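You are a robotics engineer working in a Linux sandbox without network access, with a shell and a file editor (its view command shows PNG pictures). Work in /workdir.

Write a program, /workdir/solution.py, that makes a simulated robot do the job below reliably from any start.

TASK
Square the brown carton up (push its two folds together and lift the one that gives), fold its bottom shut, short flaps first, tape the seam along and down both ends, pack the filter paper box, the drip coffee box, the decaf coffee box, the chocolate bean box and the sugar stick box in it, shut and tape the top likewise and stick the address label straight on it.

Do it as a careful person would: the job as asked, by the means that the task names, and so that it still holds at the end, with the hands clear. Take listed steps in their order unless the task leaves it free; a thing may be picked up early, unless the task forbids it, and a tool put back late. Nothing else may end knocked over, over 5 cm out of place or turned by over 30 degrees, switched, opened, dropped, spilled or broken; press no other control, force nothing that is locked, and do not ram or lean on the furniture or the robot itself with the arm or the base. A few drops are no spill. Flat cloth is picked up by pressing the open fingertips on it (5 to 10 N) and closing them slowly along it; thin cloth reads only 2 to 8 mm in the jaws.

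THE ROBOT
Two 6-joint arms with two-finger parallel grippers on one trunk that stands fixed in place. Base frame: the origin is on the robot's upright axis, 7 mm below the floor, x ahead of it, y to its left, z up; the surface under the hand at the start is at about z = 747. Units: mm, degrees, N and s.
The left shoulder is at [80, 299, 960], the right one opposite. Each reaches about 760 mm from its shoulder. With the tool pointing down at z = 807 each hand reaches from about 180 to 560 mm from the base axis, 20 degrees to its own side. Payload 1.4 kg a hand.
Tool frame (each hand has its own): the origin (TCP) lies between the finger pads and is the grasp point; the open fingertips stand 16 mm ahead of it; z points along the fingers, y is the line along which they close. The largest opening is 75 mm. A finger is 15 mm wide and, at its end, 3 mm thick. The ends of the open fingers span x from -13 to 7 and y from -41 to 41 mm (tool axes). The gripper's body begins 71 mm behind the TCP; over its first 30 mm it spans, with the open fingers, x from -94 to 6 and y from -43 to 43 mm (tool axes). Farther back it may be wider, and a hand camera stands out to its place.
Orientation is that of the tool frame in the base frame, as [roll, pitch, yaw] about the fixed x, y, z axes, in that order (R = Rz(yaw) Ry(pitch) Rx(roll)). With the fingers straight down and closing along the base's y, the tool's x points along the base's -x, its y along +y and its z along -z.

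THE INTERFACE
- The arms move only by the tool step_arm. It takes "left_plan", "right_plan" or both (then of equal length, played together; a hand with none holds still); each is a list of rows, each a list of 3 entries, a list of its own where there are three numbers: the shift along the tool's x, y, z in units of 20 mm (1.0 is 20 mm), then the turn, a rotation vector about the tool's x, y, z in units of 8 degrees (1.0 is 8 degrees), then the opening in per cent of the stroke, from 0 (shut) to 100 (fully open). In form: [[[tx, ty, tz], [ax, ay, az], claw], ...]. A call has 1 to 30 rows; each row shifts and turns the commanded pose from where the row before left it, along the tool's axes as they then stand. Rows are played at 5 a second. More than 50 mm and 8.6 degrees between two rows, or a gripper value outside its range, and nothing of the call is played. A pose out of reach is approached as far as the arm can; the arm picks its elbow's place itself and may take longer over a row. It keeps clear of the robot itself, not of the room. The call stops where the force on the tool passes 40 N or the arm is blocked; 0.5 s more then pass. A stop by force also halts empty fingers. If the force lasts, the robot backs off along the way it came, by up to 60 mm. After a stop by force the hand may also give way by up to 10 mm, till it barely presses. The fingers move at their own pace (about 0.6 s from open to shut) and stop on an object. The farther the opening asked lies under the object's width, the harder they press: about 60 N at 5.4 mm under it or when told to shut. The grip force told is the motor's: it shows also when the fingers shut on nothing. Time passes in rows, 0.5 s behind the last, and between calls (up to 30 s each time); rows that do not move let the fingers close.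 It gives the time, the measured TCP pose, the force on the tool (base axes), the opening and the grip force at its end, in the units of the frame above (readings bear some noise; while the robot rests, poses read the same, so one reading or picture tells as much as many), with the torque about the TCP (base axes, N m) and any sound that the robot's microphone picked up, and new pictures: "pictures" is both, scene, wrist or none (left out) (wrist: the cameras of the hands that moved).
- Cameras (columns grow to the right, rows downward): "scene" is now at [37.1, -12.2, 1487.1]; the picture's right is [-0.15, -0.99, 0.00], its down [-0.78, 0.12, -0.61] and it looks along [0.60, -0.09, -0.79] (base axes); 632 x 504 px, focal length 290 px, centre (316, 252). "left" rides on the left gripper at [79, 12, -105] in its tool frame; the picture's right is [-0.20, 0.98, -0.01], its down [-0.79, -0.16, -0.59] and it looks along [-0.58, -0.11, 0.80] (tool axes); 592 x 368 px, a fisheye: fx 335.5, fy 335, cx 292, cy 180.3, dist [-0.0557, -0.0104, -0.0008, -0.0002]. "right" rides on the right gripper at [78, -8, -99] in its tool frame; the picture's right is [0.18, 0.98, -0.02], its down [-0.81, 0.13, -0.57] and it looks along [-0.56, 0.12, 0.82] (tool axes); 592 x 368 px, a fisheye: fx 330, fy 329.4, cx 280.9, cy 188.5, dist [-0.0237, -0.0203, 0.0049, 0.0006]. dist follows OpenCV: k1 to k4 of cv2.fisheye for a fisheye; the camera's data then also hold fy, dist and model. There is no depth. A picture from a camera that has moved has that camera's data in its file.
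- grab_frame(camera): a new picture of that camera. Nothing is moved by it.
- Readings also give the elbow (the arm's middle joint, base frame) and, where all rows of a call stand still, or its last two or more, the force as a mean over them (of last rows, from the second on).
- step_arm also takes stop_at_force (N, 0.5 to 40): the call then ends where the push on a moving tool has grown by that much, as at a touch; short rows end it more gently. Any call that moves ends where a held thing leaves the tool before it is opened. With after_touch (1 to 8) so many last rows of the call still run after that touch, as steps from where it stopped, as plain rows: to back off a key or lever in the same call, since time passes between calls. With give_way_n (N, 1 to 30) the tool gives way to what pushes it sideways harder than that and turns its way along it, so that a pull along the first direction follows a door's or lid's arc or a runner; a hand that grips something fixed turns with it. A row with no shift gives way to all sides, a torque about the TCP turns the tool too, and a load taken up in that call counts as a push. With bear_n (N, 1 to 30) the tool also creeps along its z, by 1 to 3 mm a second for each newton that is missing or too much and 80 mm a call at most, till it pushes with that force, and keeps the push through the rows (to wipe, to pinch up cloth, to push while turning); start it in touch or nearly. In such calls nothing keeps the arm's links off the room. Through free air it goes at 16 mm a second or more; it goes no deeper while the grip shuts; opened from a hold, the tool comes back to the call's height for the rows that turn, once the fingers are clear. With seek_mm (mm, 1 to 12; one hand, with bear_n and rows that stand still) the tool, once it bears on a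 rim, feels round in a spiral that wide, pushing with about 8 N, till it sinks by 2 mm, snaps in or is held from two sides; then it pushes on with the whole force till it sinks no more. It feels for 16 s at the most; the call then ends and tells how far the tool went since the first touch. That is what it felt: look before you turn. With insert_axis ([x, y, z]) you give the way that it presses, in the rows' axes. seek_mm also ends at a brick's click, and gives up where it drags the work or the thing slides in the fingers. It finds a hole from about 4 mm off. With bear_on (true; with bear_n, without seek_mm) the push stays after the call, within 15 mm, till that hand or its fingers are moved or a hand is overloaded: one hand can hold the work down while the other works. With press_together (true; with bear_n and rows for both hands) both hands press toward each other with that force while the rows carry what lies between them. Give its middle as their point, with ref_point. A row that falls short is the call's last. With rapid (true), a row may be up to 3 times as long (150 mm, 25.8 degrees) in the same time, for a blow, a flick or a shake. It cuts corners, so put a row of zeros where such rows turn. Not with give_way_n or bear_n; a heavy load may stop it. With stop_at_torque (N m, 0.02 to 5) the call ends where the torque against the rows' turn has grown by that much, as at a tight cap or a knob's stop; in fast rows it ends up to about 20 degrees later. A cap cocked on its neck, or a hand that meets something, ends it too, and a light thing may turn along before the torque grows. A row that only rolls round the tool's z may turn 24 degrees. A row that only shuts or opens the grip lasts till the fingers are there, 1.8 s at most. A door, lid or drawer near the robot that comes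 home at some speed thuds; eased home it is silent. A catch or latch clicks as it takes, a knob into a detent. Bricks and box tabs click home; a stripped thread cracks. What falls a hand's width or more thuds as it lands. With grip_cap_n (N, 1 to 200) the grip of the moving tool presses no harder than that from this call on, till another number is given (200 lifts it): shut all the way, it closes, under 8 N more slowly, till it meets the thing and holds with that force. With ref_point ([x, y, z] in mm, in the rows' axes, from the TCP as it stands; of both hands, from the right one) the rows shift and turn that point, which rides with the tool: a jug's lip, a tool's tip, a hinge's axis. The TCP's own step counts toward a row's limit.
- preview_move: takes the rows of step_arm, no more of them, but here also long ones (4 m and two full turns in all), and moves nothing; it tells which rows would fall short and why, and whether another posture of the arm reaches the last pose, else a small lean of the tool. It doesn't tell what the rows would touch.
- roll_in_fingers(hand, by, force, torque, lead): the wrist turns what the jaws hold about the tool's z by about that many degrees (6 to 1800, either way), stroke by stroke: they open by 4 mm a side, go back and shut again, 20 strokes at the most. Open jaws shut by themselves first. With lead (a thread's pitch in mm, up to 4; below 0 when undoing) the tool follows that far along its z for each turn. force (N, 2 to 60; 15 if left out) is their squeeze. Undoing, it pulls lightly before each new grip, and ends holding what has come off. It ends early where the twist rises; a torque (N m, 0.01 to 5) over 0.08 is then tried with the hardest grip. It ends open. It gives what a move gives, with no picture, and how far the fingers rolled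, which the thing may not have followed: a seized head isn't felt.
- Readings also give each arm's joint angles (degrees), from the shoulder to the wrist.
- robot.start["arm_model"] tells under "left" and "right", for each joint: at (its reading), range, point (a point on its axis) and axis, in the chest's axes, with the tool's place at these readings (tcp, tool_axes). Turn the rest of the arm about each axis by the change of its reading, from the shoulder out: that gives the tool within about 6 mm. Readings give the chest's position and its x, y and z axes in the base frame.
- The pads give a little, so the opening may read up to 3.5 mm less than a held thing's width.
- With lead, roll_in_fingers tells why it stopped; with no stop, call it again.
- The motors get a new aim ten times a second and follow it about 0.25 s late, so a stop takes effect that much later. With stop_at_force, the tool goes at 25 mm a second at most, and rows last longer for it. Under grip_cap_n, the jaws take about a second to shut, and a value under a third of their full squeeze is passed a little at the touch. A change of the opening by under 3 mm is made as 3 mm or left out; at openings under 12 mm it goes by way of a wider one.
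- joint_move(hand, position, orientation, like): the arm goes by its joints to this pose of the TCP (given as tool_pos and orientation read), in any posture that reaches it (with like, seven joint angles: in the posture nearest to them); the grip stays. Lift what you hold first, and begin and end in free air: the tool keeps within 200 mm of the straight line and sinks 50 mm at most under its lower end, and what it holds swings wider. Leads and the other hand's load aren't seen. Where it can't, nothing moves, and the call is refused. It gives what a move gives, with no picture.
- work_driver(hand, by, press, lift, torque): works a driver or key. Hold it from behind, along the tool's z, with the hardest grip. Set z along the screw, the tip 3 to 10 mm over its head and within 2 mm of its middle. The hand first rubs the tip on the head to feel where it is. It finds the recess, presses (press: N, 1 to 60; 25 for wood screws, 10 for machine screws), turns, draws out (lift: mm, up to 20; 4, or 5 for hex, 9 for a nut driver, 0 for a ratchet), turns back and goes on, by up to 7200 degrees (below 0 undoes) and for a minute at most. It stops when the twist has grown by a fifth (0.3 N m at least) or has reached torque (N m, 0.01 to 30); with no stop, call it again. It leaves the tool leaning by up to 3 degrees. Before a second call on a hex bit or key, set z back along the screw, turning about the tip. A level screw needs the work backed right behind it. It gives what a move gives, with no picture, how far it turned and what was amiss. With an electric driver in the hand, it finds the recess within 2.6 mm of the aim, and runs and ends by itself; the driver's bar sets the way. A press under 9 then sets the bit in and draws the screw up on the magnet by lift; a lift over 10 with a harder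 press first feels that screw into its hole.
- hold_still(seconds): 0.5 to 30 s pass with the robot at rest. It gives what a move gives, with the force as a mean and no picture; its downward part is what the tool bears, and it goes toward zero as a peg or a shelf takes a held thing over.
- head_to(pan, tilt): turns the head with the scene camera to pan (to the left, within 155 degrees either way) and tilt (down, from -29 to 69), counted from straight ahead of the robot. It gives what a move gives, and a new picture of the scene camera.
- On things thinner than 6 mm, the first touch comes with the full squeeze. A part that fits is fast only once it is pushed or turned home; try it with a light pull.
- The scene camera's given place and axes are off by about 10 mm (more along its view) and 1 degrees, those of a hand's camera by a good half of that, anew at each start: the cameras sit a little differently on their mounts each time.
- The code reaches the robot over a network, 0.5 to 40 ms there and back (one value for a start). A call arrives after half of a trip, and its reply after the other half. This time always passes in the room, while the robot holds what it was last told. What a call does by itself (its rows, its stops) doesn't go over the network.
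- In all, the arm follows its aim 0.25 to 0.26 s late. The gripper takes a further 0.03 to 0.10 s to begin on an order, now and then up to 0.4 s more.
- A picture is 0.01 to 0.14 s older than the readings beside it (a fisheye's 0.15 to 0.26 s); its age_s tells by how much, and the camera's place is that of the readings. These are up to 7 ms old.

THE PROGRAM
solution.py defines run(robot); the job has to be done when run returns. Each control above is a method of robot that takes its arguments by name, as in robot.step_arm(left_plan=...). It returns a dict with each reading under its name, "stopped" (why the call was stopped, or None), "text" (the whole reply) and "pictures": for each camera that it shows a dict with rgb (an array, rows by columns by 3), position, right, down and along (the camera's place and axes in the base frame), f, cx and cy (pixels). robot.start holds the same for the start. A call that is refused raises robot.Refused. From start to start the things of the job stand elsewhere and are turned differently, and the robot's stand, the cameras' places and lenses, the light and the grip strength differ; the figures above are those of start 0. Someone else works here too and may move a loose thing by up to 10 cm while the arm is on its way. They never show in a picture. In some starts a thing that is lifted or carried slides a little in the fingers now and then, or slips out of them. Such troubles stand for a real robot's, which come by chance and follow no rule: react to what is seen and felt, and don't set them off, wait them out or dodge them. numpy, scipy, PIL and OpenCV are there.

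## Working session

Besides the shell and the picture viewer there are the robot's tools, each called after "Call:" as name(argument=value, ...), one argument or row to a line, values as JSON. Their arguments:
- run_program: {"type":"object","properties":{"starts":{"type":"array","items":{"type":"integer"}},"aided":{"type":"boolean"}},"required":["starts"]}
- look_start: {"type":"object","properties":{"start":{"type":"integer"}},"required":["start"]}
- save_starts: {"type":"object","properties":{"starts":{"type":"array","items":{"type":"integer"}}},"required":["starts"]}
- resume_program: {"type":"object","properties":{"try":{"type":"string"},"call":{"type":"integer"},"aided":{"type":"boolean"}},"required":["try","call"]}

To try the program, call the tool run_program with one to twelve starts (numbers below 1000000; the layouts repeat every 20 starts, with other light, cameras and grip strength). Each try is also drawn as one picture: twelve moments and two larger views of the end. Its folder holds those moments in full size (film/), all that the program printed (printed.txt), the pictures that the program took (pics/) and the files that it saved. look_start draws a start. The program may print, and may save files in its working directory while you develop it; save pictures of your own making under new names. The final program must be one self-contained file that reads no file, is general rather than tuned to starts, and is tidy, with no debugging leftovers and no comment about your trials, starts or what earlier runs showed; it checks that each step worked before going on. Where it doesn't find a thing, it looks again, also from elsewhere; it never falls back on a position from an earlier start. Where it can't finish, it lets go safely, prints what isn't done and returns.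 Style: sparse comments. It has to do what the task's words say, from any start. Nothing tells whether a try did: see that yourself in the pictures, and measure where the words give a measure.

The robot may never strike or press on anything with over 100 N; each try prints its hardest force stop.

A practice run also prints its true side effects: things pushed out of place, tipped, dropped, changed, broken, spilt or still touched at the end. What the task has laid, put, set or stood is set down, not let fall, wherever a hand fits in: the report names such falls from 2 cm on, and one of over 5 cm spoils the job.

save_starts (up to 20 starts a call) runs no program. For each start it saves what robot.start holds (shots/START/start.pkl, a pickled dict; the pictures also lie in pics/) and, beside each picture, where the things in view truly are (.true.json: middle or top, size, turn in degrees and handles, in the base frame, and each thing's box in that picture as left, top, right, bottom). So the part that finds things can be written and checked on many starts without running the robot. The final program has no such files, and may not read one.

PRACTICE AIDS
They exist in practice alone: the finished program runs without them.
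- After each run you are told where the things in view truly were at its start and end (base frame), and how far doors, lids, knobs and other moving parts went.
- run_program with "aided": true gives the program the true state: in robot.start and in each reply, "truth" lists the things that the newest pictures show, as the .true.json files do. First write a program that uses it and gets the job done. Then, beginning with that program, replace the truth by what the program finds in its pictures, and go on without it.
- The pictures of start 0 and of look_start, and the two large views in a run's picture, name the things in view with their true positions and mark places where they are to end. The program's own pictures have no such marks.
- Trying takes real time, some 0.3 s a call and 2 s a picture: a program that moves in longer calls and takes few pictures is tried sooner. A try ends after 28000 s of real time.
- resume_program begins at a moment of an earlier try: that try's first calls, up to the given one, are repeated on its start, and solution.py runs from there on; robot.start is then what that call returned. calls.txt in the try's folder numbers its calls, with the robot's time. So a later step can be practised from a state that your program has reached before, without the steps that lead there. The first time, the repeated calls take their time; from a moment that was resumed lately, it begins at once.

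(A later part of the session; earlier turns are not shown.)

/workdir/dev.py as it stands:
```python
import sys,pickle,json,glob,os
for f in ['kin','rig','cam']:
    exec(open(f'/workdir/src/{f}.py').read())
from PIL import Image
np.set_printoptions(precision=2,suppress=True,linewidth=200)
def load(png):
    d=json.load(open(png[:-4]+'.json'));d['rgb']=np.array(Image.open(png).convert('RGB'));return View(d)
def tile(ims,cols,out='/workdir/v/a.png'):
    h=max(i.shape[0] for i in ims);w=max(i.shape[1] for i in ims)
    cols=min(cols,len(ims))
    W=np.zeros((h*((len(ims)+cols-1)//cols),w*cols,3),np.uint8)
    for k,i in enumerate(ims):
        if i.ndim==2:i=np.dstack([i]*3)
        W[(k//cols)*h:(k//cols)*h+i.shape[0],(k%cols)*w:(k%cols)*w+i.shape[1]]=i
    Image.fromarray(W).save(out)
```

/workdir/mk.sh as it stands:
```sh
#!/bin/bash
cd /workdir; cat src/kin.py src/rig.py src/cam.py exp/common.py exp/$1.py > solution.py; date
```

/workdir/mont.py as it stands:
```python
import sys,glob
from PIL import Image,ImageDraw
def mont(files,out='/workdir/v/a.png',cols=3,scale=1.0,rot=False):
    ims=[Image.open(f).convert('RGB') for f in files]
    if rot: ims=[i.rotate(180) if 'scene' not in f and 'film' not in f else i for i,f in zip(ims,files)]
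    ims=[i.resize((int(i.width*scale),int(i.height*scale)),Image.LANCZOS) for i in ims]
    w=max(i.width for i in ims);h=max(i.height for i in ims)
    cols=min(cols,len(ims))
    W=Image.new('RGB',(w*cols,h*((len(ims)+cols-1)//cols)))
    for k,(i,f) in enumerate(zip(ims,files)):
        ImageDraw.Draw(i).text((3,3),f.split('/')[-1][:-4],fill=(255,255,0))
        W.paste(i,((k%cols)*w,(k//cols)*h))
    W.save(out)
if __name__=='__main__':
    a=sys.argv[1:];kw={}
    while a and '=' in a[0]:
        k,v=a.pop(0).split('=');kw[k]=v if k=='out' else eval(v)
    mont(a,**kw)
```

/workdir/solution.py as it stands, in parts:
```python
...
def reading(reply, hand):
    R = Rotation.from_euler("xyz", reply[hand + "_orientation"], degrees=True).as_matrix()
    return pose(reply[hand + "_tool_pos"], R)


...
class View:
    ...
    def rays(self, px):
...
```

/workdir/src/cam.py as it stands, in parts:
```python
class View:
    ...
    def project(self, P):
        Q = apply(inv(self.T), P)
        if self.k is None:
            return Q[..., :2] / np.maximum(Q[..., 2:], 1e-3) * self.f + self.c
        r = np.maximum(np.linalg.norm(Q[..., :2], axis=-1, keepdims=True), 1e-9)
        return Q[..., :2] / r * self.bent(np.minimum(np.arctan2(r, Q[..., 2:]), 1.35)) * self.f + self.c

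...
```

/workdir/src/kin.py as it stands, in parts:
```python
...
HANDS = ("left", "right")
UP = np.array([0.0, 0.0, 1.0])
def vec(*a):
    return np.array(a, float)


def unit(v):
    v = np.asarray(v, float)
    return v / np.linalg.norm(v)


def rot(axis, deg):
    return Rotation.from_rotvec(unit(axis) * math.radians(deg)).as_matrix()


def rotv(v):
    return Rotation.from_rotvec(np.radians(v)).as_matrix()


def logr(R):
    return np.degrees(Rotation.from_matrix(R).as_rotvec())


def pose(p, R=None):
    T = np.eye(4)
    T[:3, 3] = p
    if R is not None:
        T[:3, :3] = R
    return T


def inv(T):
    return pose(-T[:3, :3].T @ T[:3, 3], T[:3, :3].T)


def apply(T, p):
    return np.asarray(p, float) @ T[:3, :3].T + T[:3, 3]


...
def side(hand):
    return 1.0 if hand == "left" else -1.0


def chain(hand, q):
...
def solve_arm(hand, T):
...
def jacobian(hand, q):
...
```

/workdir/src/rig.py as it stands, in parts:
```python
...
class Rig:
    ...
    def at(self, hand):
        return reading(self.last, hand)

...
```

View /workdir/v/a.png

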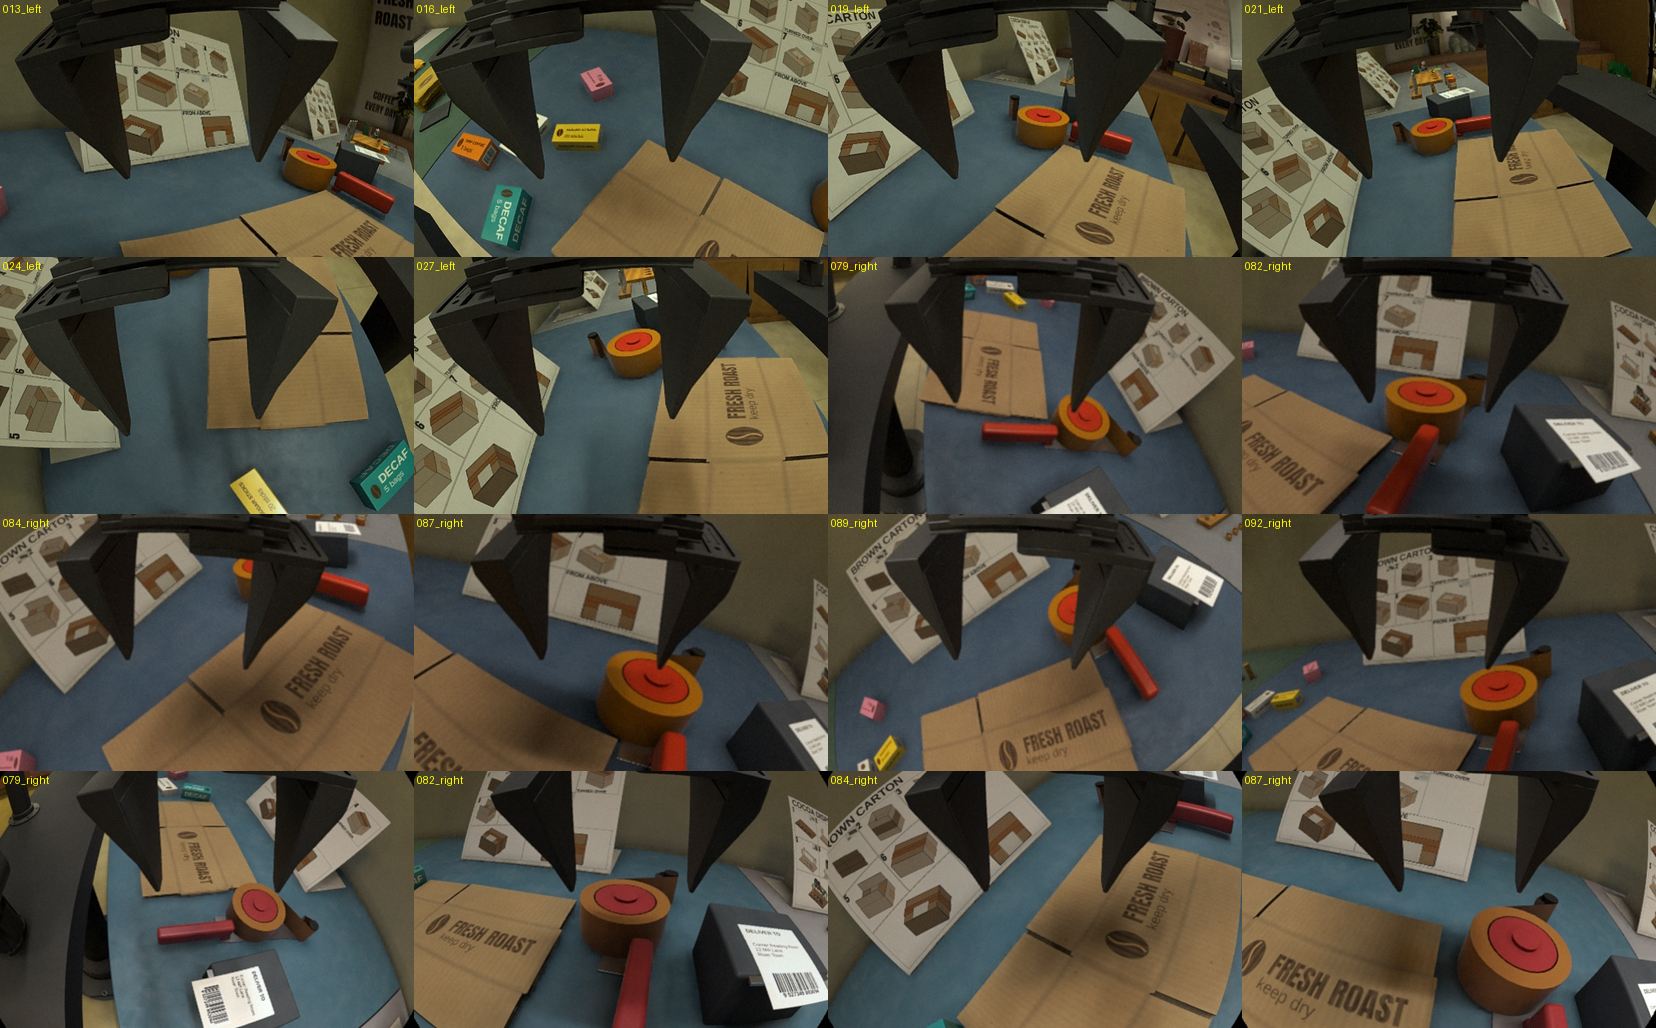

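```bash
cd /workdir
cat > sfm.py <<'EOF'
from dev import *
from scipy.sparse import lil_matrix
import scipy.sparse as sp, scipy.sparse.linalg as spl
def getviews(run,start):
    st=pickle.load(open(f'shots/{start}/start.pkl','rb'))
    mount={h:inv(reading(st,h))@View(st['pictures'][h]).T for h in HANDS}
    Vs=[]
    for f in sorted(glob.glob(run+'/pics/*.png')):
        V=load(f);V.name=f.split('/')[-1][:-4];V.cam=V.name[4:]
        if V.cam!='scene':
            V.tool=V.T@inv(mount[V.cam]);V.q=solve_arm(V.cam,V.tool)[0];V.mount=mount[V.cam]
        Vs.append(V)
    return Vs
def features(Vs):
    sift=cv2.SIFT_create(1500,contrastThreshold=0.02)
    masks={}
    for h in HANDS:
        G=np.array([cv2.GaussianBlur(V.rgb,(0,0),1).max(2) for V in Vs if V.cam==h][:24])
        masks[h]=cv2.erode((np.percentile(G,85,axis=0)>95).astype('uint8'),np.ones((9,9)))
    for V in Vs:
        g=cv2.cvtColor(V.rgb,cv2.COLOR_RGB2GRAY)
        kp,d=sift.detectAndCompute(g,masks.get(V.cam))
        V.px=np.array([k.pt for k in kp])-0.25;V.d=np.sqrt(d/d.sum(1,keepdims=True));V.r=V.rays(V.px)
def tracks(Vs):
    par={}
    def find(a):
        while par.setdefault(a,a)!=a: a=par[a]
        return a
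    for i,A in enumerate(Vs):
        for j,B in enumerate(Vs[:i]):
            S=A.d@B.d.T
            b=S.argmax(1);a=np.arange(len(b));s=np.sort(S,1)
            ok=(S.argmax(0)[b]==a)&((1-s[:,-1])<0.55*(1-s[:,-2]))
            a,b=a[ok],b[ok]
            if len(a)<12: continue
            ra=A.r[a]@A.T[:3,:3];rb=B.r[b]@B.T[:3,:3]
            E,m=cv2.findEssentialMat(ra[:,:2]/ra[:,2:],rb[:,:2]/rb[:,2:],np.eye(3),cv2.RANSAC,0.999,0.003)
            if m is None or m.sum()<12: continue
            for x,y in zip(a[m[:,0]>0],b[m[:,0]>0]): par[find((i,x))]=find((j,y))
    T={}
    for k in list(par): T.setdefault(find(k),[]).append(k)
    return [t for t in T.values() if len(t)>=3 and len({v for v,_ in t})==len(t)]
if __name__=='__main__':
    for run,s in [('runs/006_start9',9),('runs/006_start1',1)]:
        Vs=getviews(run,s);features(Vs);T=tracks(Vs)
        cnt=np.bincount([v for t in T for v,_ in t],minlength=len(Vs))
        print(len(T),cnt)
        obs=np.array([(k,v,*Vs[v].px[i]) for k,t in enumerate(T) for v,i in t])
        np.save(run+'/obs.npy',obs)
EOF
time python3 sfm.py
```

```text
1769 [ 93 108 166 277 151 198 176 298 210 116 213 132  38 138 116 238  36 129 116  82 188 122 178 200  96 163  78   8  56  96 113 210 153 191 157 104 237 189 172 155 197 216 121  82 102 237  59 102 141
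 143  44 125 203  65 155 142 301  39  46  60  56  58  62  65  65  37  88 103 130 143 143 148 143 142  96]
1899 [ 80 235 193 415 244 314 276 434 228 215 215 169 139 229 182 290 140 193 118 189 252 163 221 262 169 154 122  71 143 197 131 264 102 157 226 177 295 275 275 150 374 188 151 211 182 318  62  99 199
  97  75 209 132 172 279 226 440]
real	0m53.276s
user	1m38.511s
sys	0m0.802s
```

```bash
cd /workdir; cat > ba.py <<'EOF'
from sfm import *
def skew(v):
    z=np.zeros(len(v));return np.stack([np.stack([z,-v[:,2],v[:,1]],1),np.stack([v[:,2],z,-v[:,0]],1),np.stack([-v[:,1],v[:,0],z],1)],1)
def triangulate(T,k,v,u,w=None):
    d=np.einsum('nij,nj->ni',T[v,:3,:3],u);o=T[v,:3,3]
    M=np.eye(3)-d[:,:,None]*d[:,None,:]
    if w is not None:M=M*w[:,None,None]
    n=k.max()+1
    A=np.zeros((n,3,3));b=np.zeros((n,3))
    np.add.at(A,k,M+1e-4*np.eye(3));np.add.at(b,k,np.einsum('nij,nj->ni',M,o)+1e-4*(o+600*d))
    return np.linalg.solve(A,b[...,None])[...,0]
def adjust(Vs,obs,poses,sig,x0=None,scales=(30,30,15,8,4,2,1.5,1,1,.7,.7,.7,.7),noise=0.5,X=None,loose=None):
    k=obs[:,0].astype(int);v=obs[:,1].astype(int)
    u=np.zeros((len(k),3))
    for i,V in enumerate(Vs): u[v==i]=V.rays(obs[v==i,2:])@V.T[:3,:3]
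    b1=np.cross([0,1,0],u);b1/=np.linalg.norm(b1,axis=1,keepdims=True);B=np.stack([b1,np.cross(u,b1)],1)*320
    x=np.zeros(len(sig)) if x0 is None else x0.copy()
    nv=len(Vs);n=k.max()+1
    e=np.zeros((nv,6));ls=np.tile(loose,nv) if np.ndim(loose)==1 else np.ravel(loose)
    def full(x):
        return np.array([pose(T[:3,3]+a[:3],rotv(a[3:])@T[:3,:3]) for T,a in zip(poses(x),e)])
    if X is None:X=triangulate(full(x),k,v,u)
    for it,sc in enumerate(scales):
        T=full(x)
        if it%4==0:
            G=np.zeros((nv*6,len(x)))
            for i in range(len(x)):
                y=x.copy();y[i]+=sig[i]*1e-3;S=full(y)
                G[:,i]=np.c_[S[:,:3,3]-T[:,:3,3],np.degrees(Rotation.from_matrix(S[:,:3,:3]@T[:,:3,:3].transpose(0,2,1)).as_rotvec())].ravel()/(sig[i]*1e-3)
            G=np.c_[G,np.eye(nv*6)]
        D=X[k]-T[v,:3,3];L=np.linalg.norm(D,axis=1);d=D/L[:,None]
        BR=B@T[v,:3,:3].transpose(0,2,1)
        r=np.einsum('nij,nj->ni',BR,d)
        front=np.einsum('nij,nj,ni->n',T[v,:3,:3],u,d)>0
        rr=np.linalg.norm(r,axis=1);w=front/(1+(rr/sc)**2)/max(noise,sc/2)**2
        JX=BR@(np.eye(3)-d[:,:,None]*d[:,None,:])/L[:,None,None]
        JC=np.concatenate([-JX,BR@skew(d)*np.pi/180],2)
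        A=np.zeros((n,3,3));np.add.at(A,k,w[:,None,None]*JX.transpose(0,2,1)@JX);A+=np.eye(3)/200**2
        gx=np.zeros((n,3));np.add.at(gx,k,w[:,None]*np.einsum('nij,ni->nj',JX,r))
        U=np.zeros((nv,6,6));np.add.at(U,v,w[:,None,None]*JC.transpose(0,2,1)@JC)
        gc=np.zeros((nv,6));np.add.at(gc,v,w[:,None]*np.einsum('nij,ni->nj',JC,r))
        W=np.zeros((n,nv,6,3));W[k,v]=w[:,None,None]*JC.transpose(0,2,1)@JX;W=W.reshape(n,nv*6,3)
        Ai=np.linalg.inv(A);Y=W@Ai
        H=sp.block_diag(list(U)).toarray()-Y.transpose(1,0,2).reshape(nv*6,-1)@W.transpose(1,0,2).reshape(nv*6,-1).T
        g=gc.ravel()-np.einsum('nij,nj->i',Y,gx)
        s2=np.r_[sig,ls]**2
        HH=G.T@H@G+np.diag(1/s2)
        dx=-np.linalg.solve(HH,G.T@g+np.r_[x,e.ravel()]/s2)
        x+=dx[:len(x)];e+=dx[len(x):].reshape(nv,6)
        X-=np.einsum('nij,nj->ni',Ai,gx+np.einsum('nij,i->nj',W,G@dx))
    return dict(x=x,e=e,T=full(x),X=X,r=rr,k=k,v=v,sd=np.sqrt(np.diag(np.linalg.inv(HH))),H=H)
if __name__=='__main__':
    for run,s in [('runs/006_start9',9),('runs/006_start1',1)]:
        Vs=getviews(run,s);obs=np.load(run+'/obs.npy')
        S=adjust(Vs,obs,lambda x:[V.T for V in Vs],np.ones(1),loose=[10,10,10,3,3,3],scales=(30,30,30,15,15,8,8,4,4,2,2,1.5,1,1,.7,.7,.7,.7))
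        print('median res',np.median(S['r']),(S['r']<1.5).mean())
        pickle.dump(S,open(run+'/free.pkl','wb'))
        if s==9:
          for i,(V,T) in enumerate(zip(Vs,S['T'])):
            if V.cam=='scene': print(V.name,S['e'][i],(inv(V.T)@T)[:3,3],logr((inv(V.T)@T)[:3,:3]))
            elif V.cam=='right':
                tool=T@inv(V.mount)
                print(V.name,V.q.round(0),'dq',(solve_arm(V.cam,tool)[0]-V.q).round(1),'dp',(tool-V.tool)[:3,3].round(0),'dR',logr(V.tool[:3,:3].T@tool[:3,:3]).round(1),np.median(S['r'][S['v']==i]).round(2))
EOF
time python3 ba.py
```

```text
median res 0.27279399016463834 0.8982523101647248
000_right [-12.   7. 102.  72.  91. -12.] dq [-1.  -1.   0.3  0.5 -1.4 -0.1] dp [-4.  0.  3.] dR [-1.3 -0.5  0.9] 0.27
000_scene [ -1.56  -1.69 -14.96  -0.15  -0.63   0.45] [ 1.48  8.87 12.17] [ 0.61 -0.02 -0.5 ]
007_scene [ -0.78  -2.2  -15.34  -0.08  -0.56   0.41] [ 2.19  8.81 12.58] [ 0.56 -0.15 -0.39]
008_scene [ -1.83   1.01 -13.54  -0.16  -0.83   0.29] [-1.69  9.63  9.6 ] [ 0.68  0.2  -0.54]
009_scene [  1.86  -5.04 -14.46   0.24  -0.26   0.3 ] [ 3.78  6.36 13.54] [ 0.13 -0.45 -0.02]
010_scene [  1.77  -2.37 -11.1    0.22  -0.48   0.16] [2.37 8.07 7.82] [ 0.48 -0.26  0.09]
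011_scene [ -2.42  -2.31 -16.64  -0.17  -0.57   0.57] [ 2.31  8.31 14.62] [ 0.57 -0.05 -0.59]
079_right [  3. -15. 111.  70.  89. -76.] dq [-3.4  1.1 -1.7  0.2 -1.2 -1.9] dp [  6. -12.   4.] dR [ 0.4 -0.5  1.4] 0.33
082_right [ 15.  -2. 133.  22.  97.   2.] dq [-1.  -1.7  2.1 -0.8 -1.6  0.5] dp [-7. -2. -2.] dR [-1.1 -0.3  1.5] 0.31
084_right [46. 34. 82. 47. 98. 94.] dq [ 1.8 -1.2  1.6 -1.1  0.4  2.6] dp [-11.   9.   3.] dR [-0.9  0.3  1. ] 0.28
087_right [ 29.  26. 101.  36. 109.  16.] dq [ 0.4 -2.2  2.8 -1.  -0.6  1.4] dp [-9.  1.  2.] dR [-0.9 -0.3  1.2] 0.39
089_right [20. 13. 90. 66. 69. 46.] dq [ 0.6 -2.3  1.8  0.3 -0.6  1.3] dp [-11.   2.   6.] dR [-0.5  0.5  0.6] 0.25
092_right [ 10.  -3. 121.  35.  72.  -2.] dq [-1.4 -1.3  2.1 -0.2 -1.7 -0.4] dp [-8. -5. -3.] dR [-1.1  0.1  1. ] 0.32
094_right [ 6. 28. 81. 73. 74. 12.] dq [-0.2 -1.5  0.9  0.5 -0.8  0.4] dp [-6.  1.  6.] dR [-0.8  0.1  0.5] 0.25
097_right [ 41.  32.  86.  60.  99. -40.] dq [-1.6 -0.8 -0.7  0.9  0.4 -0.2] dp [ 7. -9.  9.] dR [0.6 0.1 1.4] 0.32
099_right [ 34.  13.  83.  63.  90. 102.] dq [ 2.5 -1.1  0.5 -0.3  0.3  3.1] dp [-11.  13.   6.] dR [-0.7  0.8  0.8] 0.27
102_right [ 30.   4. 128.  23.  73. -38.] dq [-2.6  0.3  0.   0.6 -1.  -1.8] dp [  5. -12.  -2.] dR [-0.1  0.2  0.7] 0.27
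104_right [16. 22. 95. 45. 97. -4.] dq [-0.2 -2.   1.9 -0.3 -1.   0.8] dp [-7. -0.  3.] dR [-0.9 -0.4  1. ] 0.24
107_right [31. 37. 79. 47. 97. -5.] dq [-0.7 -2.   2.1 -0.3 -0.6  0.5] dp [-4. -6.  5.] dR [-0.4 -0.1  1.2] 0.28
109_right [ 3. 34. 78. 61. 77.  3.] dq [-0.3 -1.4  1.4  0.2 -1.   0.5] dp [-6.  1.  4.] dR [-1.   0.2  0.8] 0.26
111_right [ 43.  44.  57.  72. 101.  66.] dq [ 1.5 -2.7  3.8 -1.7 -0.1  2.5] dp [-13.   6.   4.] dR [-0.9 -0.   1.1] 0.34
114_right [ 10.  38.  75.  80.  88. -63.] dq [-1.   2.2 -5.2  2.4  0.5 -0.2] dp [13. -6.  6.] dR [ 0.7 -0.   0.8] 0.3
116_right [ 31.  14. 109.  50. 110. -19.] dq [-1.  -1.6  0.4  0.6 -0.2  0.3] dp [-1. -6.  7.] dR [ 0.1 -0.3  1.5] 0.29
119_right [ 30.  33.  78.  67. 107.  39.] dq [ 1.2 -2.2  2.2 -0.5 -0.5  2.2] dp [-9.  7.  5.] dR [-1.  -0.4  1.2] 0.32
121_right [ 18.  28.  88.  59.  87. -45.] dq [-1.4  0.4 -1.9  1.6 -0.1 -0.5] dp [ 5. -8.  6.] dR [0.1 0.  0.8] 0.26
123_right [  3.  27.  81.  75.  86. -69.] dq [-1.3  2.1 -4.4  1.9 -0.3 -0.5] dp [11. -7.  5.] dR [ 0.3 -0.5  0.9] 0.32
126_right [29. 47. 51. 78. 79. 91.] dq [ 1.5 -1.  -0.4  0.2 -0.1  2.8] dp [-6. 12. 10.] dR [-0.8  0.3  1.1] 0.29
128_right [ 15.   9.  87.  67.  86. -62.] dq [-2.   0.6 -1.7  1.1 -1.  -1. ] dp [ 4. -9.  4.] dR [-0.  -0.4  0.9] 0.28
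131_right [13.  1. 99. 75. 86. 73.] dq [ 1.4 -1.  -0.4  0.8 -1.5  2.2] dp [-5. 11.  8.] dR [-0.9  1.4  0.8] 0.36
133_right [ 20.   3.  88.  75.  89. -18.] dq [-2.1 -2.   1.6  0.1 -1.1 -0.7] dp [ -5. -10.   2.] dR [-0.5 -0.5  1.3] 0.35
135_right [ -6.  10.  98.  74.  62. -47.] dq [-2.2  1.1 -0.8  1.3 -0.5 -2.1] dp [  0. -10.  -1.] dR [-0.7 -0.1  0.6] 0.34
138_scene [ -2.69  -2.51 -16.5   -0.17  -0.57   0.58] [ 2.51  8.51 14.39] [ 0.57 -0.05 -0.6 ]
166_right [ 40.  32. 106.  41.  90.  10.] dq [-0.9 -1.2  0.6  0.9 -0.   0.1] dp [-0. -6.  5.] dR [0.1 0.3 1. ] 0.44
168_right [ 40.  35. 107.  37.  89.  10.] dq [-0.6 -1.1 -0.1  2.   0.5  0.6] dp [-0. -6.  8.] dR [0.7 0.7 1.2] 0.95
170_right [ 40.  36. 107.  36.  89.  10.] dq [-0.5 -1.6  0.2  1.8  0.4  0.6] dp [-1. -6.  9.] dR [0.5 0.4 1.1] 0.28
172_right [ 40.  36. 107.  36.  90.  10.] dq [-0.6 -1.7  0.2  2.   0.4  0.6] dp [-1. -6. 10.] dR [0.5 0.4 1.1] 0.22
174_right [ 40.  36. 107.  36.  90.  10.] dq [-0.6 -1.8  0.2  2.   0.4  0.5] dp [-0. -6. 11.] dR [0.5 0.3 1.1] 0.25
177_right [ 40.  36. 107.  36.  90.  10.] dq [-0.6 -1.7  0.2  1.9  0.4  0.6] dp [-0. -6. 10.] dR [0.5 0.4 1.2] 0.23
179_right [ 40.  36. 107.  36.  89.  10.] dq [-0.5 -1.6  0.2  1.9  0.4  0.6] dp [-1. -5.  9.] dR [0.5 0.4 1.1] 0.2
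181_right [ 40.  36. 107.  37.  89.  10.] dq [-0.6 -1.6  0.2  1.6  0.4  0.5] dp [ 0. -5.  9.] dR [0.4 0.2 1.1] 0.28
183_right [ 40.  34. 107.  40.  89.  10.] dq [-0.7 -1.1  0.1  1.4  0.2  0.4] dp [ 1. -5.  7.] dR [0.3 0.3 1.1] 0.66
median res 0.276614011203403 0.9059566478921318
real	0m4.116s
user	0m6.428s
sys	0m0.248s
```

```bash
cd /workdir; cat > ba2.py <<'EOF'
from ba import *
def delta(a): return pose(a[:3],rotv(a[3:6]))
def grav(h,q):
    s,e,w,k,T=chain(h,q)
    d=unit(np.r_[(s-vec(60,300*side(h),960))[:2],0])
    g=k+T[:3,2]*70
    m=[(0.5*(s+e),1.4),(0.5*(e+w),1.0),(w,0.45),(k,0.4),(g,0.9)]
    t=lambda o,i:sum(9.81*mm*(p-o)@d/1000 for p,mm in m[i:])
    return vec(0,t(s,0),t(e,1),t(w,2),0,0)
def model(Vs,kind):
    sig=[6,6,10,.7,.7,.7]
    for h in HANDS:
        sig+=[5,5,5,1,1,1]+[1.5]*6
        sig+=[0.3 if 'g' in kind else 1e-5]*3+[0.02 if 's' in kind else 1e-7]*6+([5,5,5,1,1,1] if 'b' in kind else [1e-5]*6)
    for V in Vs:
        if V.cam!='scene': V.g=grav(V.cam,V.q)
    def poses(x):
        out=[]
        for V in Vs:
            if V.cam=='scene': out.append(V.T@delta(x[:6]));continue
            a=x[6:33] if V.cam=='left' else x[33:]
            q=V.q+a[6:12]+np.r_[0,a[12:15],0,0]*(V.g-(0,8,5,0,0,0))+a[15:21]*(V.q-(20,25,90,55,90,0))
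            O=pose((60,300*side(V.cam),960))
            out.append(O@delta(a[21:27])@inv(O)@chain(V.cam,q)[-1]@V.mount@delta(a[:6]))
        return out
    return poses,np.array(sig,float)
if __name__=='__main__':
  for run,s in [('runs/006_start9',9),('runs/006_start1',1)]:
    Vs=getviews(run,s);obs=np.load(run+'/obs.npy');F=pickle.load(open(run+'/free.pkl','rb'))
    cost=lambda S:np.log1p((S['r']/0.7)**2).sum().round()
    print('free',cost(F))
    for kind in ['','g','s','b','gsb']:
        S=adjust(Vs,obs,*model(Vs,kind),loose=[.1,.1,.1,.02,.02,.02],X=F['X'].copy(),scales=(30,30,15,8,8,4,4,2,2,1.5,1,1,.7,.7,.7,.7))
        print(s,repr(kind),'median res',np.median(S['r']).round(3),cost(S))
        if kind in('','gsb'):
            x=S['x'];print('  scene',x[:6])
            for a in (x[6:33],x[33:]): print('  mount',a[:6],'dq',a[6:12],*(['\n     g',a[12:15],'s',a[15:21]*100,'b',a[21:]] if kind else []))
EOF
time python3 ba2.py
```

```text
free 7941.0
9 '' median res 0.411 9497.0
  scene [-6.12  2.62  9.53 -0.89  0.55 -0.51]
  mount [-2.16  0.95  6.59  0.2  -0.46 -0.03] dq [-1.53  0.41  0.75  2.48 -0.85 -0.09]
  mount [ -3.66  -1.05 -18.22   0.61  -0.45   0.68] dq [ 0.86  0.72 -0.14  0.56 -0.19  1.19]
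9 'g' median res 0.393 9179.0
9 's' median res 0.376 9001.0
9 'b' median res 0.382 9187.0
9 'gsb' median res 0.353 8763.0
  scene [-3.02 -0.22  9.98 -0.47  0.98  0.09]
  mount [-2.44 -1.43  9.1   0.14 -0.4   0.01] dq [-0.35  0.27  0.94  2.29 -1.04 -0.02] 
     g [-0.03 -0.1   0.98] s [-0.43  0.66 -0.44  0.05 -1.19 -0.08] b [12.86 -1.31  3.44  0.14 -0.54  0.16]
  mount [ -3.91  -1.65 -15.44   0.72  -0.38   0.83] dq [ 0.05  0.73 -0.35  0.64 -0.2   1.29] 
     g [0.06 0.25 0.01] s [-0.65 -0.59 -0.28 -0.61 -0.7  -0.27] b [ 0.52 -2.14  0.19 -0.09 -0.89  0.02]
free 9072.0
1 '' median res 0.38 10312.0
  scene [-2.26 -3.3   5.32 -0.51  0.09 -0.58]
  mount [-1.97  2.65 -4.6   0.4  -1.48  0.9 ] dq [ 0.52  0.59  0.21 -1.5  -0.01 -3.23]
  mount [ 0.02  0.75  2.47  0.12 -0.02  0.08] dq [ 0.3   0.81 -0.05 -0.11  1.81  0.2 ]
1 'g' median res 0.365 10085.0
1 's' median res 0.351 9919.0
1 'b' median res 0.359 10070.0
1 'gsb' median res 0.319 9587.0
  scene [-3.49 -2.39  3.43 -0.22 -0.13 -0.86]
  mount [-1.61  1.12 -0.79  0.32 -1.5   0.97] dq [-0.14  0.83  0.5  -1.82  0.01 -3.42] 
     g [-0.06  0.04  0.78] s [-0.49  1.08 -0.28  0.1  -1.03 -0.11] b [-6.06 -3.18  5.41  0.01 -0.97  0.06]
  mount [-0.63  0.6   4.53  0.1   0.04  0.15] dq [0.44 0.34 0.05 0.07 1.82 0.15] 
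     g [0.04 0.01 0.33] s [-0.83 -0.5  -0.38 -0.3  -0.77 -0.23] b [-0.51  3.89 -0.62  0.04 -0.74  0.19]
real	0m28.194s
user	0m41.285s
sys	0m0.428s
```

```bash
cd /workdir; cat > ba3.py <<'EOF'
from ba2 import *
for run,s in [('runs/006_start9',9),('runs/006_start1',1)]:
    Vs=getviews(run,s);obs=np.load(run+'/obs.npy');F=pickle.load(open(run+'/free.pkl','rb'))
    cost=lambda S:np.log1p((S['r']/0.7)**2).sum().round()
    poses,sig=model(Vs,'g')
    S0=adjust(Vs,obs,poses,sig,loose=[.1,.1,.1,.02,.02,.02],X=F['X'].copy(),scales=(30,30,15,8,8,4,4,2,2,1.5,1,1,.7,.7,.7,.7,.7,.7,.7,.7))
    print(cost(S0))
    for cam in ('scene','left','right'):
        out=[]
        for df,dc in [(-.01,(0,0)),(.01,(0,0)),(0,(-3,0)),(0,(3,0)),(0,(0,-3)),(0,(0,3))]:
            for V in Vs:
                if V.cam==cam: V.f0=V.f.copy();V.c0=V.c.copy();V.f=V.f*(1+df);V.c=V.c+dc
            S=adjust(Vs,obs,poses,sig,x0=S0['x'],loose=[.1,.1,.1,.02,.02,.02],X=S0['X'].copy(),scales=(2,1,.7,.7))
            out.append(cost(S))
            for V in Vs:
                if V.cam==cam: V.f=V.f0;V.c=V.c0
        print(cam,np.array(out))
    S=adjust(Vs,obs,poses,sig,x0=S0['x'],loose=[1,1,1,.2,.2,.2],X=S0['X'].copy(),scales=(2,1,.7,.7,.7,.7))
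    print('e rms',S['e'].std(0),cost(S))
    X=S['X'];n=np.bincount(S['k'],S['r']<1)
    T={t['name']:t for c in ('scene','left','right') for t in json.load(open(f'shots/{s}/pics/000_{c}.true.json'))['things']}
    for name,t in T.items():
        if 'box' in name or 'label' == name[-5:] or name=='brown carton':
            L=apply(inv(pose(t['centre'],rot(UP,t['yaw']))),X)
            if name=='brown carton':L=L-(150,0,0)
            m=(n>=5)&(np.abs(L[:,0])<t['size'][0]/2-5)&(np.abs(L[:,1])<t['size'][1]/2-5)&(np.abs(L[:,2])<40)
            if m.sum()>2:print(name,m.sum(),np.median(X[m,2]).round(1),t['foot_top_z'])
EOF
time python3 ba3.py
```

```text
9176.0
scene [9226. 9182. 9245. 9254. 9294. 9213.]
left [9506. 9355. 9259. 9262. 9354. 9210.]
right [9408. 9510. 9303. 9221. 9326. 9261.]
e rms [0.44 0.56 0.77 0.12 0.11 0.13] 7902.0
brown carton 153 757.1 [746.0, 749.0]
decaf coffee box 5 786.7 [746.0, 786.0]
chocolate bean box 4 772.4 [746.0, 780.0]
sugar stick box 5 769.6 [746.0, 776.0]
address label 15 819.2 [820.0, 821.0]
10089.0
scene [10153. 10117. 10164. 10170. 10181. 10158.]
left [10405. 10469. 10195. 10186. 10285. 10161.]
right [10482. 10597. 10301. 10124. 10376. 10155.]
e rms [0.74 0.69 0.42 0.12 0.11 0.14] 9034.0
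brown carton 173 748.4 [740.0, 743.0]
filter paper box 10 763.1 [740.0, 768.0]
drip coffee box 4 778.1 [740.0, 780.0]
decaf coffee box 30 775.0 [740.0, 780.0]
chocolate bean box 9 769.5 [740.0, 774.0]
address label 21 812.5 [814.0, 816.0]
real	0m34.931s
user	0m51.630s
sys	0m0.467s
```

```bash
cd /workdir; cat > an3.py <<'EOF'
from ba2 import *
ims=[]
for run,s in [('runs/006_start9',9),('runs/006_start1',1)]:
    Vs=getviews(run,s);obs=np.load(run+'/obs.npy');F=pickle.load(open(run+'/free.pkl','rb'))
    poses,sig=model(Vs,'g')
    S=adjust(Vs,obs,poses,sig,loose=[.5,.5,.5,.12,.12,.12],X=F['X'].copy(),scales=(30,30,15,8,8,4,4,2,2,1.5,1,1,.7,.7,.7,.7,.7,.7,.7,.7))
    for h,a,sd in zip(HANDS,(S['x'][6:33],S['x'][33:]),(S['sd'][6:33],S['sd'][33:])):
        print(a[:15],'\n   sd',sd[:15])
        W=[V for V in Vs if V.cam==h][1:10]
        M=np.mean([V.rgb for V in W],0)
        V=W[0];V.T=V.mount@delta(a[:6])
        for sg in (-1,1):
            c=V.project(vec(0,39*sg,6)).round().astype(int)
            im=cv2.resize(np.clip(M[c[1]-30:c[1]+30,c[0]-25:c[0]+25]*2,0,255).astype('uint8'),None,fx=6,fy=6,interpolation=cv2.INTER_CUBIC)
            for x in (-5,0,5):
                for y in (37.5,40.5):
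                    p=(V.project(vec(x,y*sg,16))-c+(25.5,30.5))*6
                    cv2.circle(im,tuple(p.astype(int)),2,(255,0,0) if x else (0,255,0),-1)
            ims.append(im)
tile(ims,4)
EOF
python3 an3.py
```

```text
[-2.44  0.16  7.93  0.28 -0.43 -0.   -1.41  0.25  0.66  2.41 -0.87 -0.03  0.02  0.1   0.45] 
   sd [1.6  0.39 0.39 0.04 0.52 0.59 0.06 0.1  0.15 0.12 0.05 0.79 0.01 0.08 0.1 ]
[ -4.19  -2.44 -16.77   0.59  -0.35   0.82   0.9    0.21   0.14   0.43   0.02   1.18   0.07   0.13   0.41] 
   sd [1.83 0.34 0.4  0.05 0.51 0.59 0.06 0.11 0.13 0.11 0.05 0.78 0.01 0.04 0.09]
[-1.94  1.76 -3.2   0.37 -1.43  0.91  0.69  0.61 -0.12 -1.35  0.08 -3.16  0.02 -0.07  0.47] 
   sd [1.71 0.29 0.35 0.05 0.44 0.65 0.06 0.1  0.14 0.11 0.05 0.78 0.01 0.07 0.1 ]
[-0.12 -0.78  4.33  0.07  0.03  0.15  0.27  0.48 -0.14 -0.    1.96  0.26  0.05  0.05  0.51] 
   sd [1.78 0.29 0.42 0.05 0.43 0.65 0.06 0.11 0.16 0.12 0.05 0.78 0.01 0.09 0.1 ]
```

View /workdir/v/a.png

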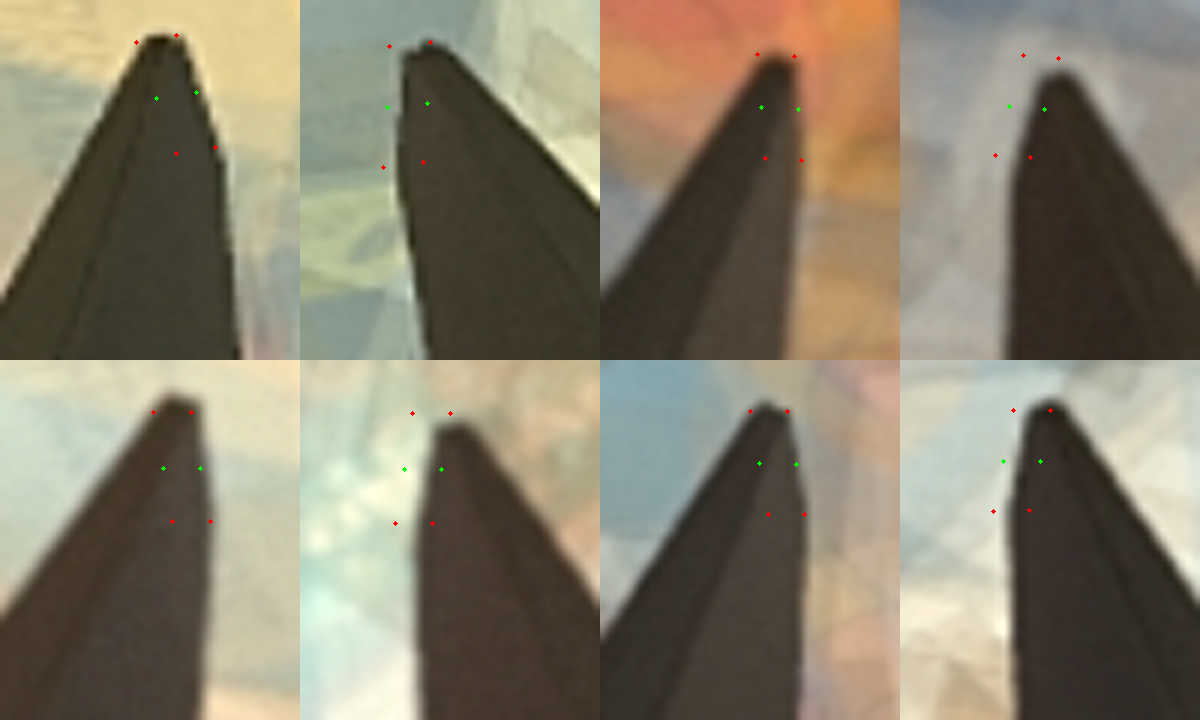

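```bash
cd /workdir; cat > an4.py <<'EOF'
from ba2 import *
def grav2(h,q):
    J=jacobian(h,q);T=chain(h,q)[-1]
    F=vec(0,0,-10);r=T[:3,:3]@vec(-35,0,-100)/1000
    return J.T@np.r_[F,np.cross(r,F)]
for run,s in [('runs/006_start9',9),('runs/006_start1',1)]:
    Vs=getviews(run,s);obs=np.load(run+'/obs.npy');F=pickle.load(open(run+'/free.pkl','rb'))
    cost=lambda S:np.log1p((S['r']/0.7)**2).sum().round()
    keep=np.array([int(V.name[:3])<139 for V in Vs]);Vs=[V for V,k in zip(Vs,keep) if k];obs=obs[keep[obs[:,1].astype(int)]]
    prev={}
    for V in Vs:
        if V.cam!='scene':
            V.g=grav2(V.cam,V.q);V.dir=np.clip((V.q-prev.get(V.cam,V.q))/2,-1,1);prev[V.cam]=V.q
    for kind in ['','g','gt','gd','gl']:
        sig=[6,6,10,.7,.7,.7]+([5,5,8,1,1,1]+[1.5]*6)*2+[.5 if 'g' in kind else 1e-5]*6+[.3 if 't' in kind else 1e-5]*6+[.3 if 'd' in kind else 1e-5]*6+[2 if 'l' in kind else 1e-5]*8
        def poses(x):
            out=[]
            for V in Vs:
                if V.cam=='scene': out.append(V.T@delta(x[:6]));continue
                a=x[6:18] if V.cam=='left' else x[18:30]
                l=x[48:52] if V.cam=='left' else x[52:56]
                q=V.q+a[6:12]+x[30:36]*V.g+x[36:42]*np.tanh(V.g/0.15)+x[42:48]*V.dir
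                sh,e,w,k,T=chain(V.cam,q)
                T[:3,3]+=l[0]*unit(e-sh)+l[1]*unit(w-e)+l[2]*unit(k-w)+l[3]*UP
                out.append(T@V.mount@delta(a[:6]))
            return out
        S=adjust(Vs,obs,poses,np.array(sig),loose=[.05,.05,.05,.01,.01,.01],X=F['X'][:int(obs[:,0].max())+1].copy(),scales=(30,30,15,8,8,4,4,2,2,1.5,1,1,.7,.7,.7,.7))
        print(s,kind,cost(S),np.median(S['r']).round(3),'g',S['x'][30:36],*([S['x'][{'t':slice(36,42),'d':slice(42,48),'l':slice(48,56)}[kind[1]]]] if len(kind)>1 else []))
    S=adjust(Vs,obs,poses,np.array(sig),x0=S['x'],loose=[3,3,3,1,1,1],X=S['X'],scales=(2,1,.7,.7));print('free',cost(S))
EOF
time python3 an4.py
```

```text
9  10054.0 0.589 g [0. 0. 0. 0. 0. 0.]
9 g 9346.0 0.525 g [ 0.    0.18 -0.12  0.7   0.83  1.42]
9 gt 9141.0 0.496 g [-0.    0.18 -0.2   0.25  1.32  0.12] [-0.   -0.03  0.09  0.23 -0.1   0.28]
9 gd 7772.0 0.372 g [ 0.    0.19 -0.01  0.4   0.65  0.27] [-0.17 -0.05 -0.01 -0.05 -0.07 -0.05]
9 gl 9168.0 0.491 g [ 0.    0.12 -0.08  0.57  1.    1.55] [-1.16  0.18 -4.97  6.27 -1.46 -2.38 -2.34  8.98]
free 6862.0
1  12409.0 0.526 g [ 0.  0.  0.  0. -0.  0.]
1 g 11916.0 0.492 g [-0.    0.07 -0.2   0.68  0.45  2.58]
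1 gt 11836.0 0.488 g [-0.    0.06 -0.22  0.37  0.4   0.17] [-0.    0.02  0.05  0.13  0.02  0.48]
1 gd 10027.0 0.364 g [0.   0.06 0.03 0.31 0.26 0.29] [-0.17 -0.03  0.01 -0.04 -0.07 -0.05]
1 gl 11397.0 0.447 g [-0.    0.13 -0.19  0.62  0.73  2.85] [ 2.81  2.59 -1.19 -0.99  3.55  2.74  0.74 -2.03]
free 9049.0
real	0m23.503s
user	0m35.519s
sys	0m0.548s
```

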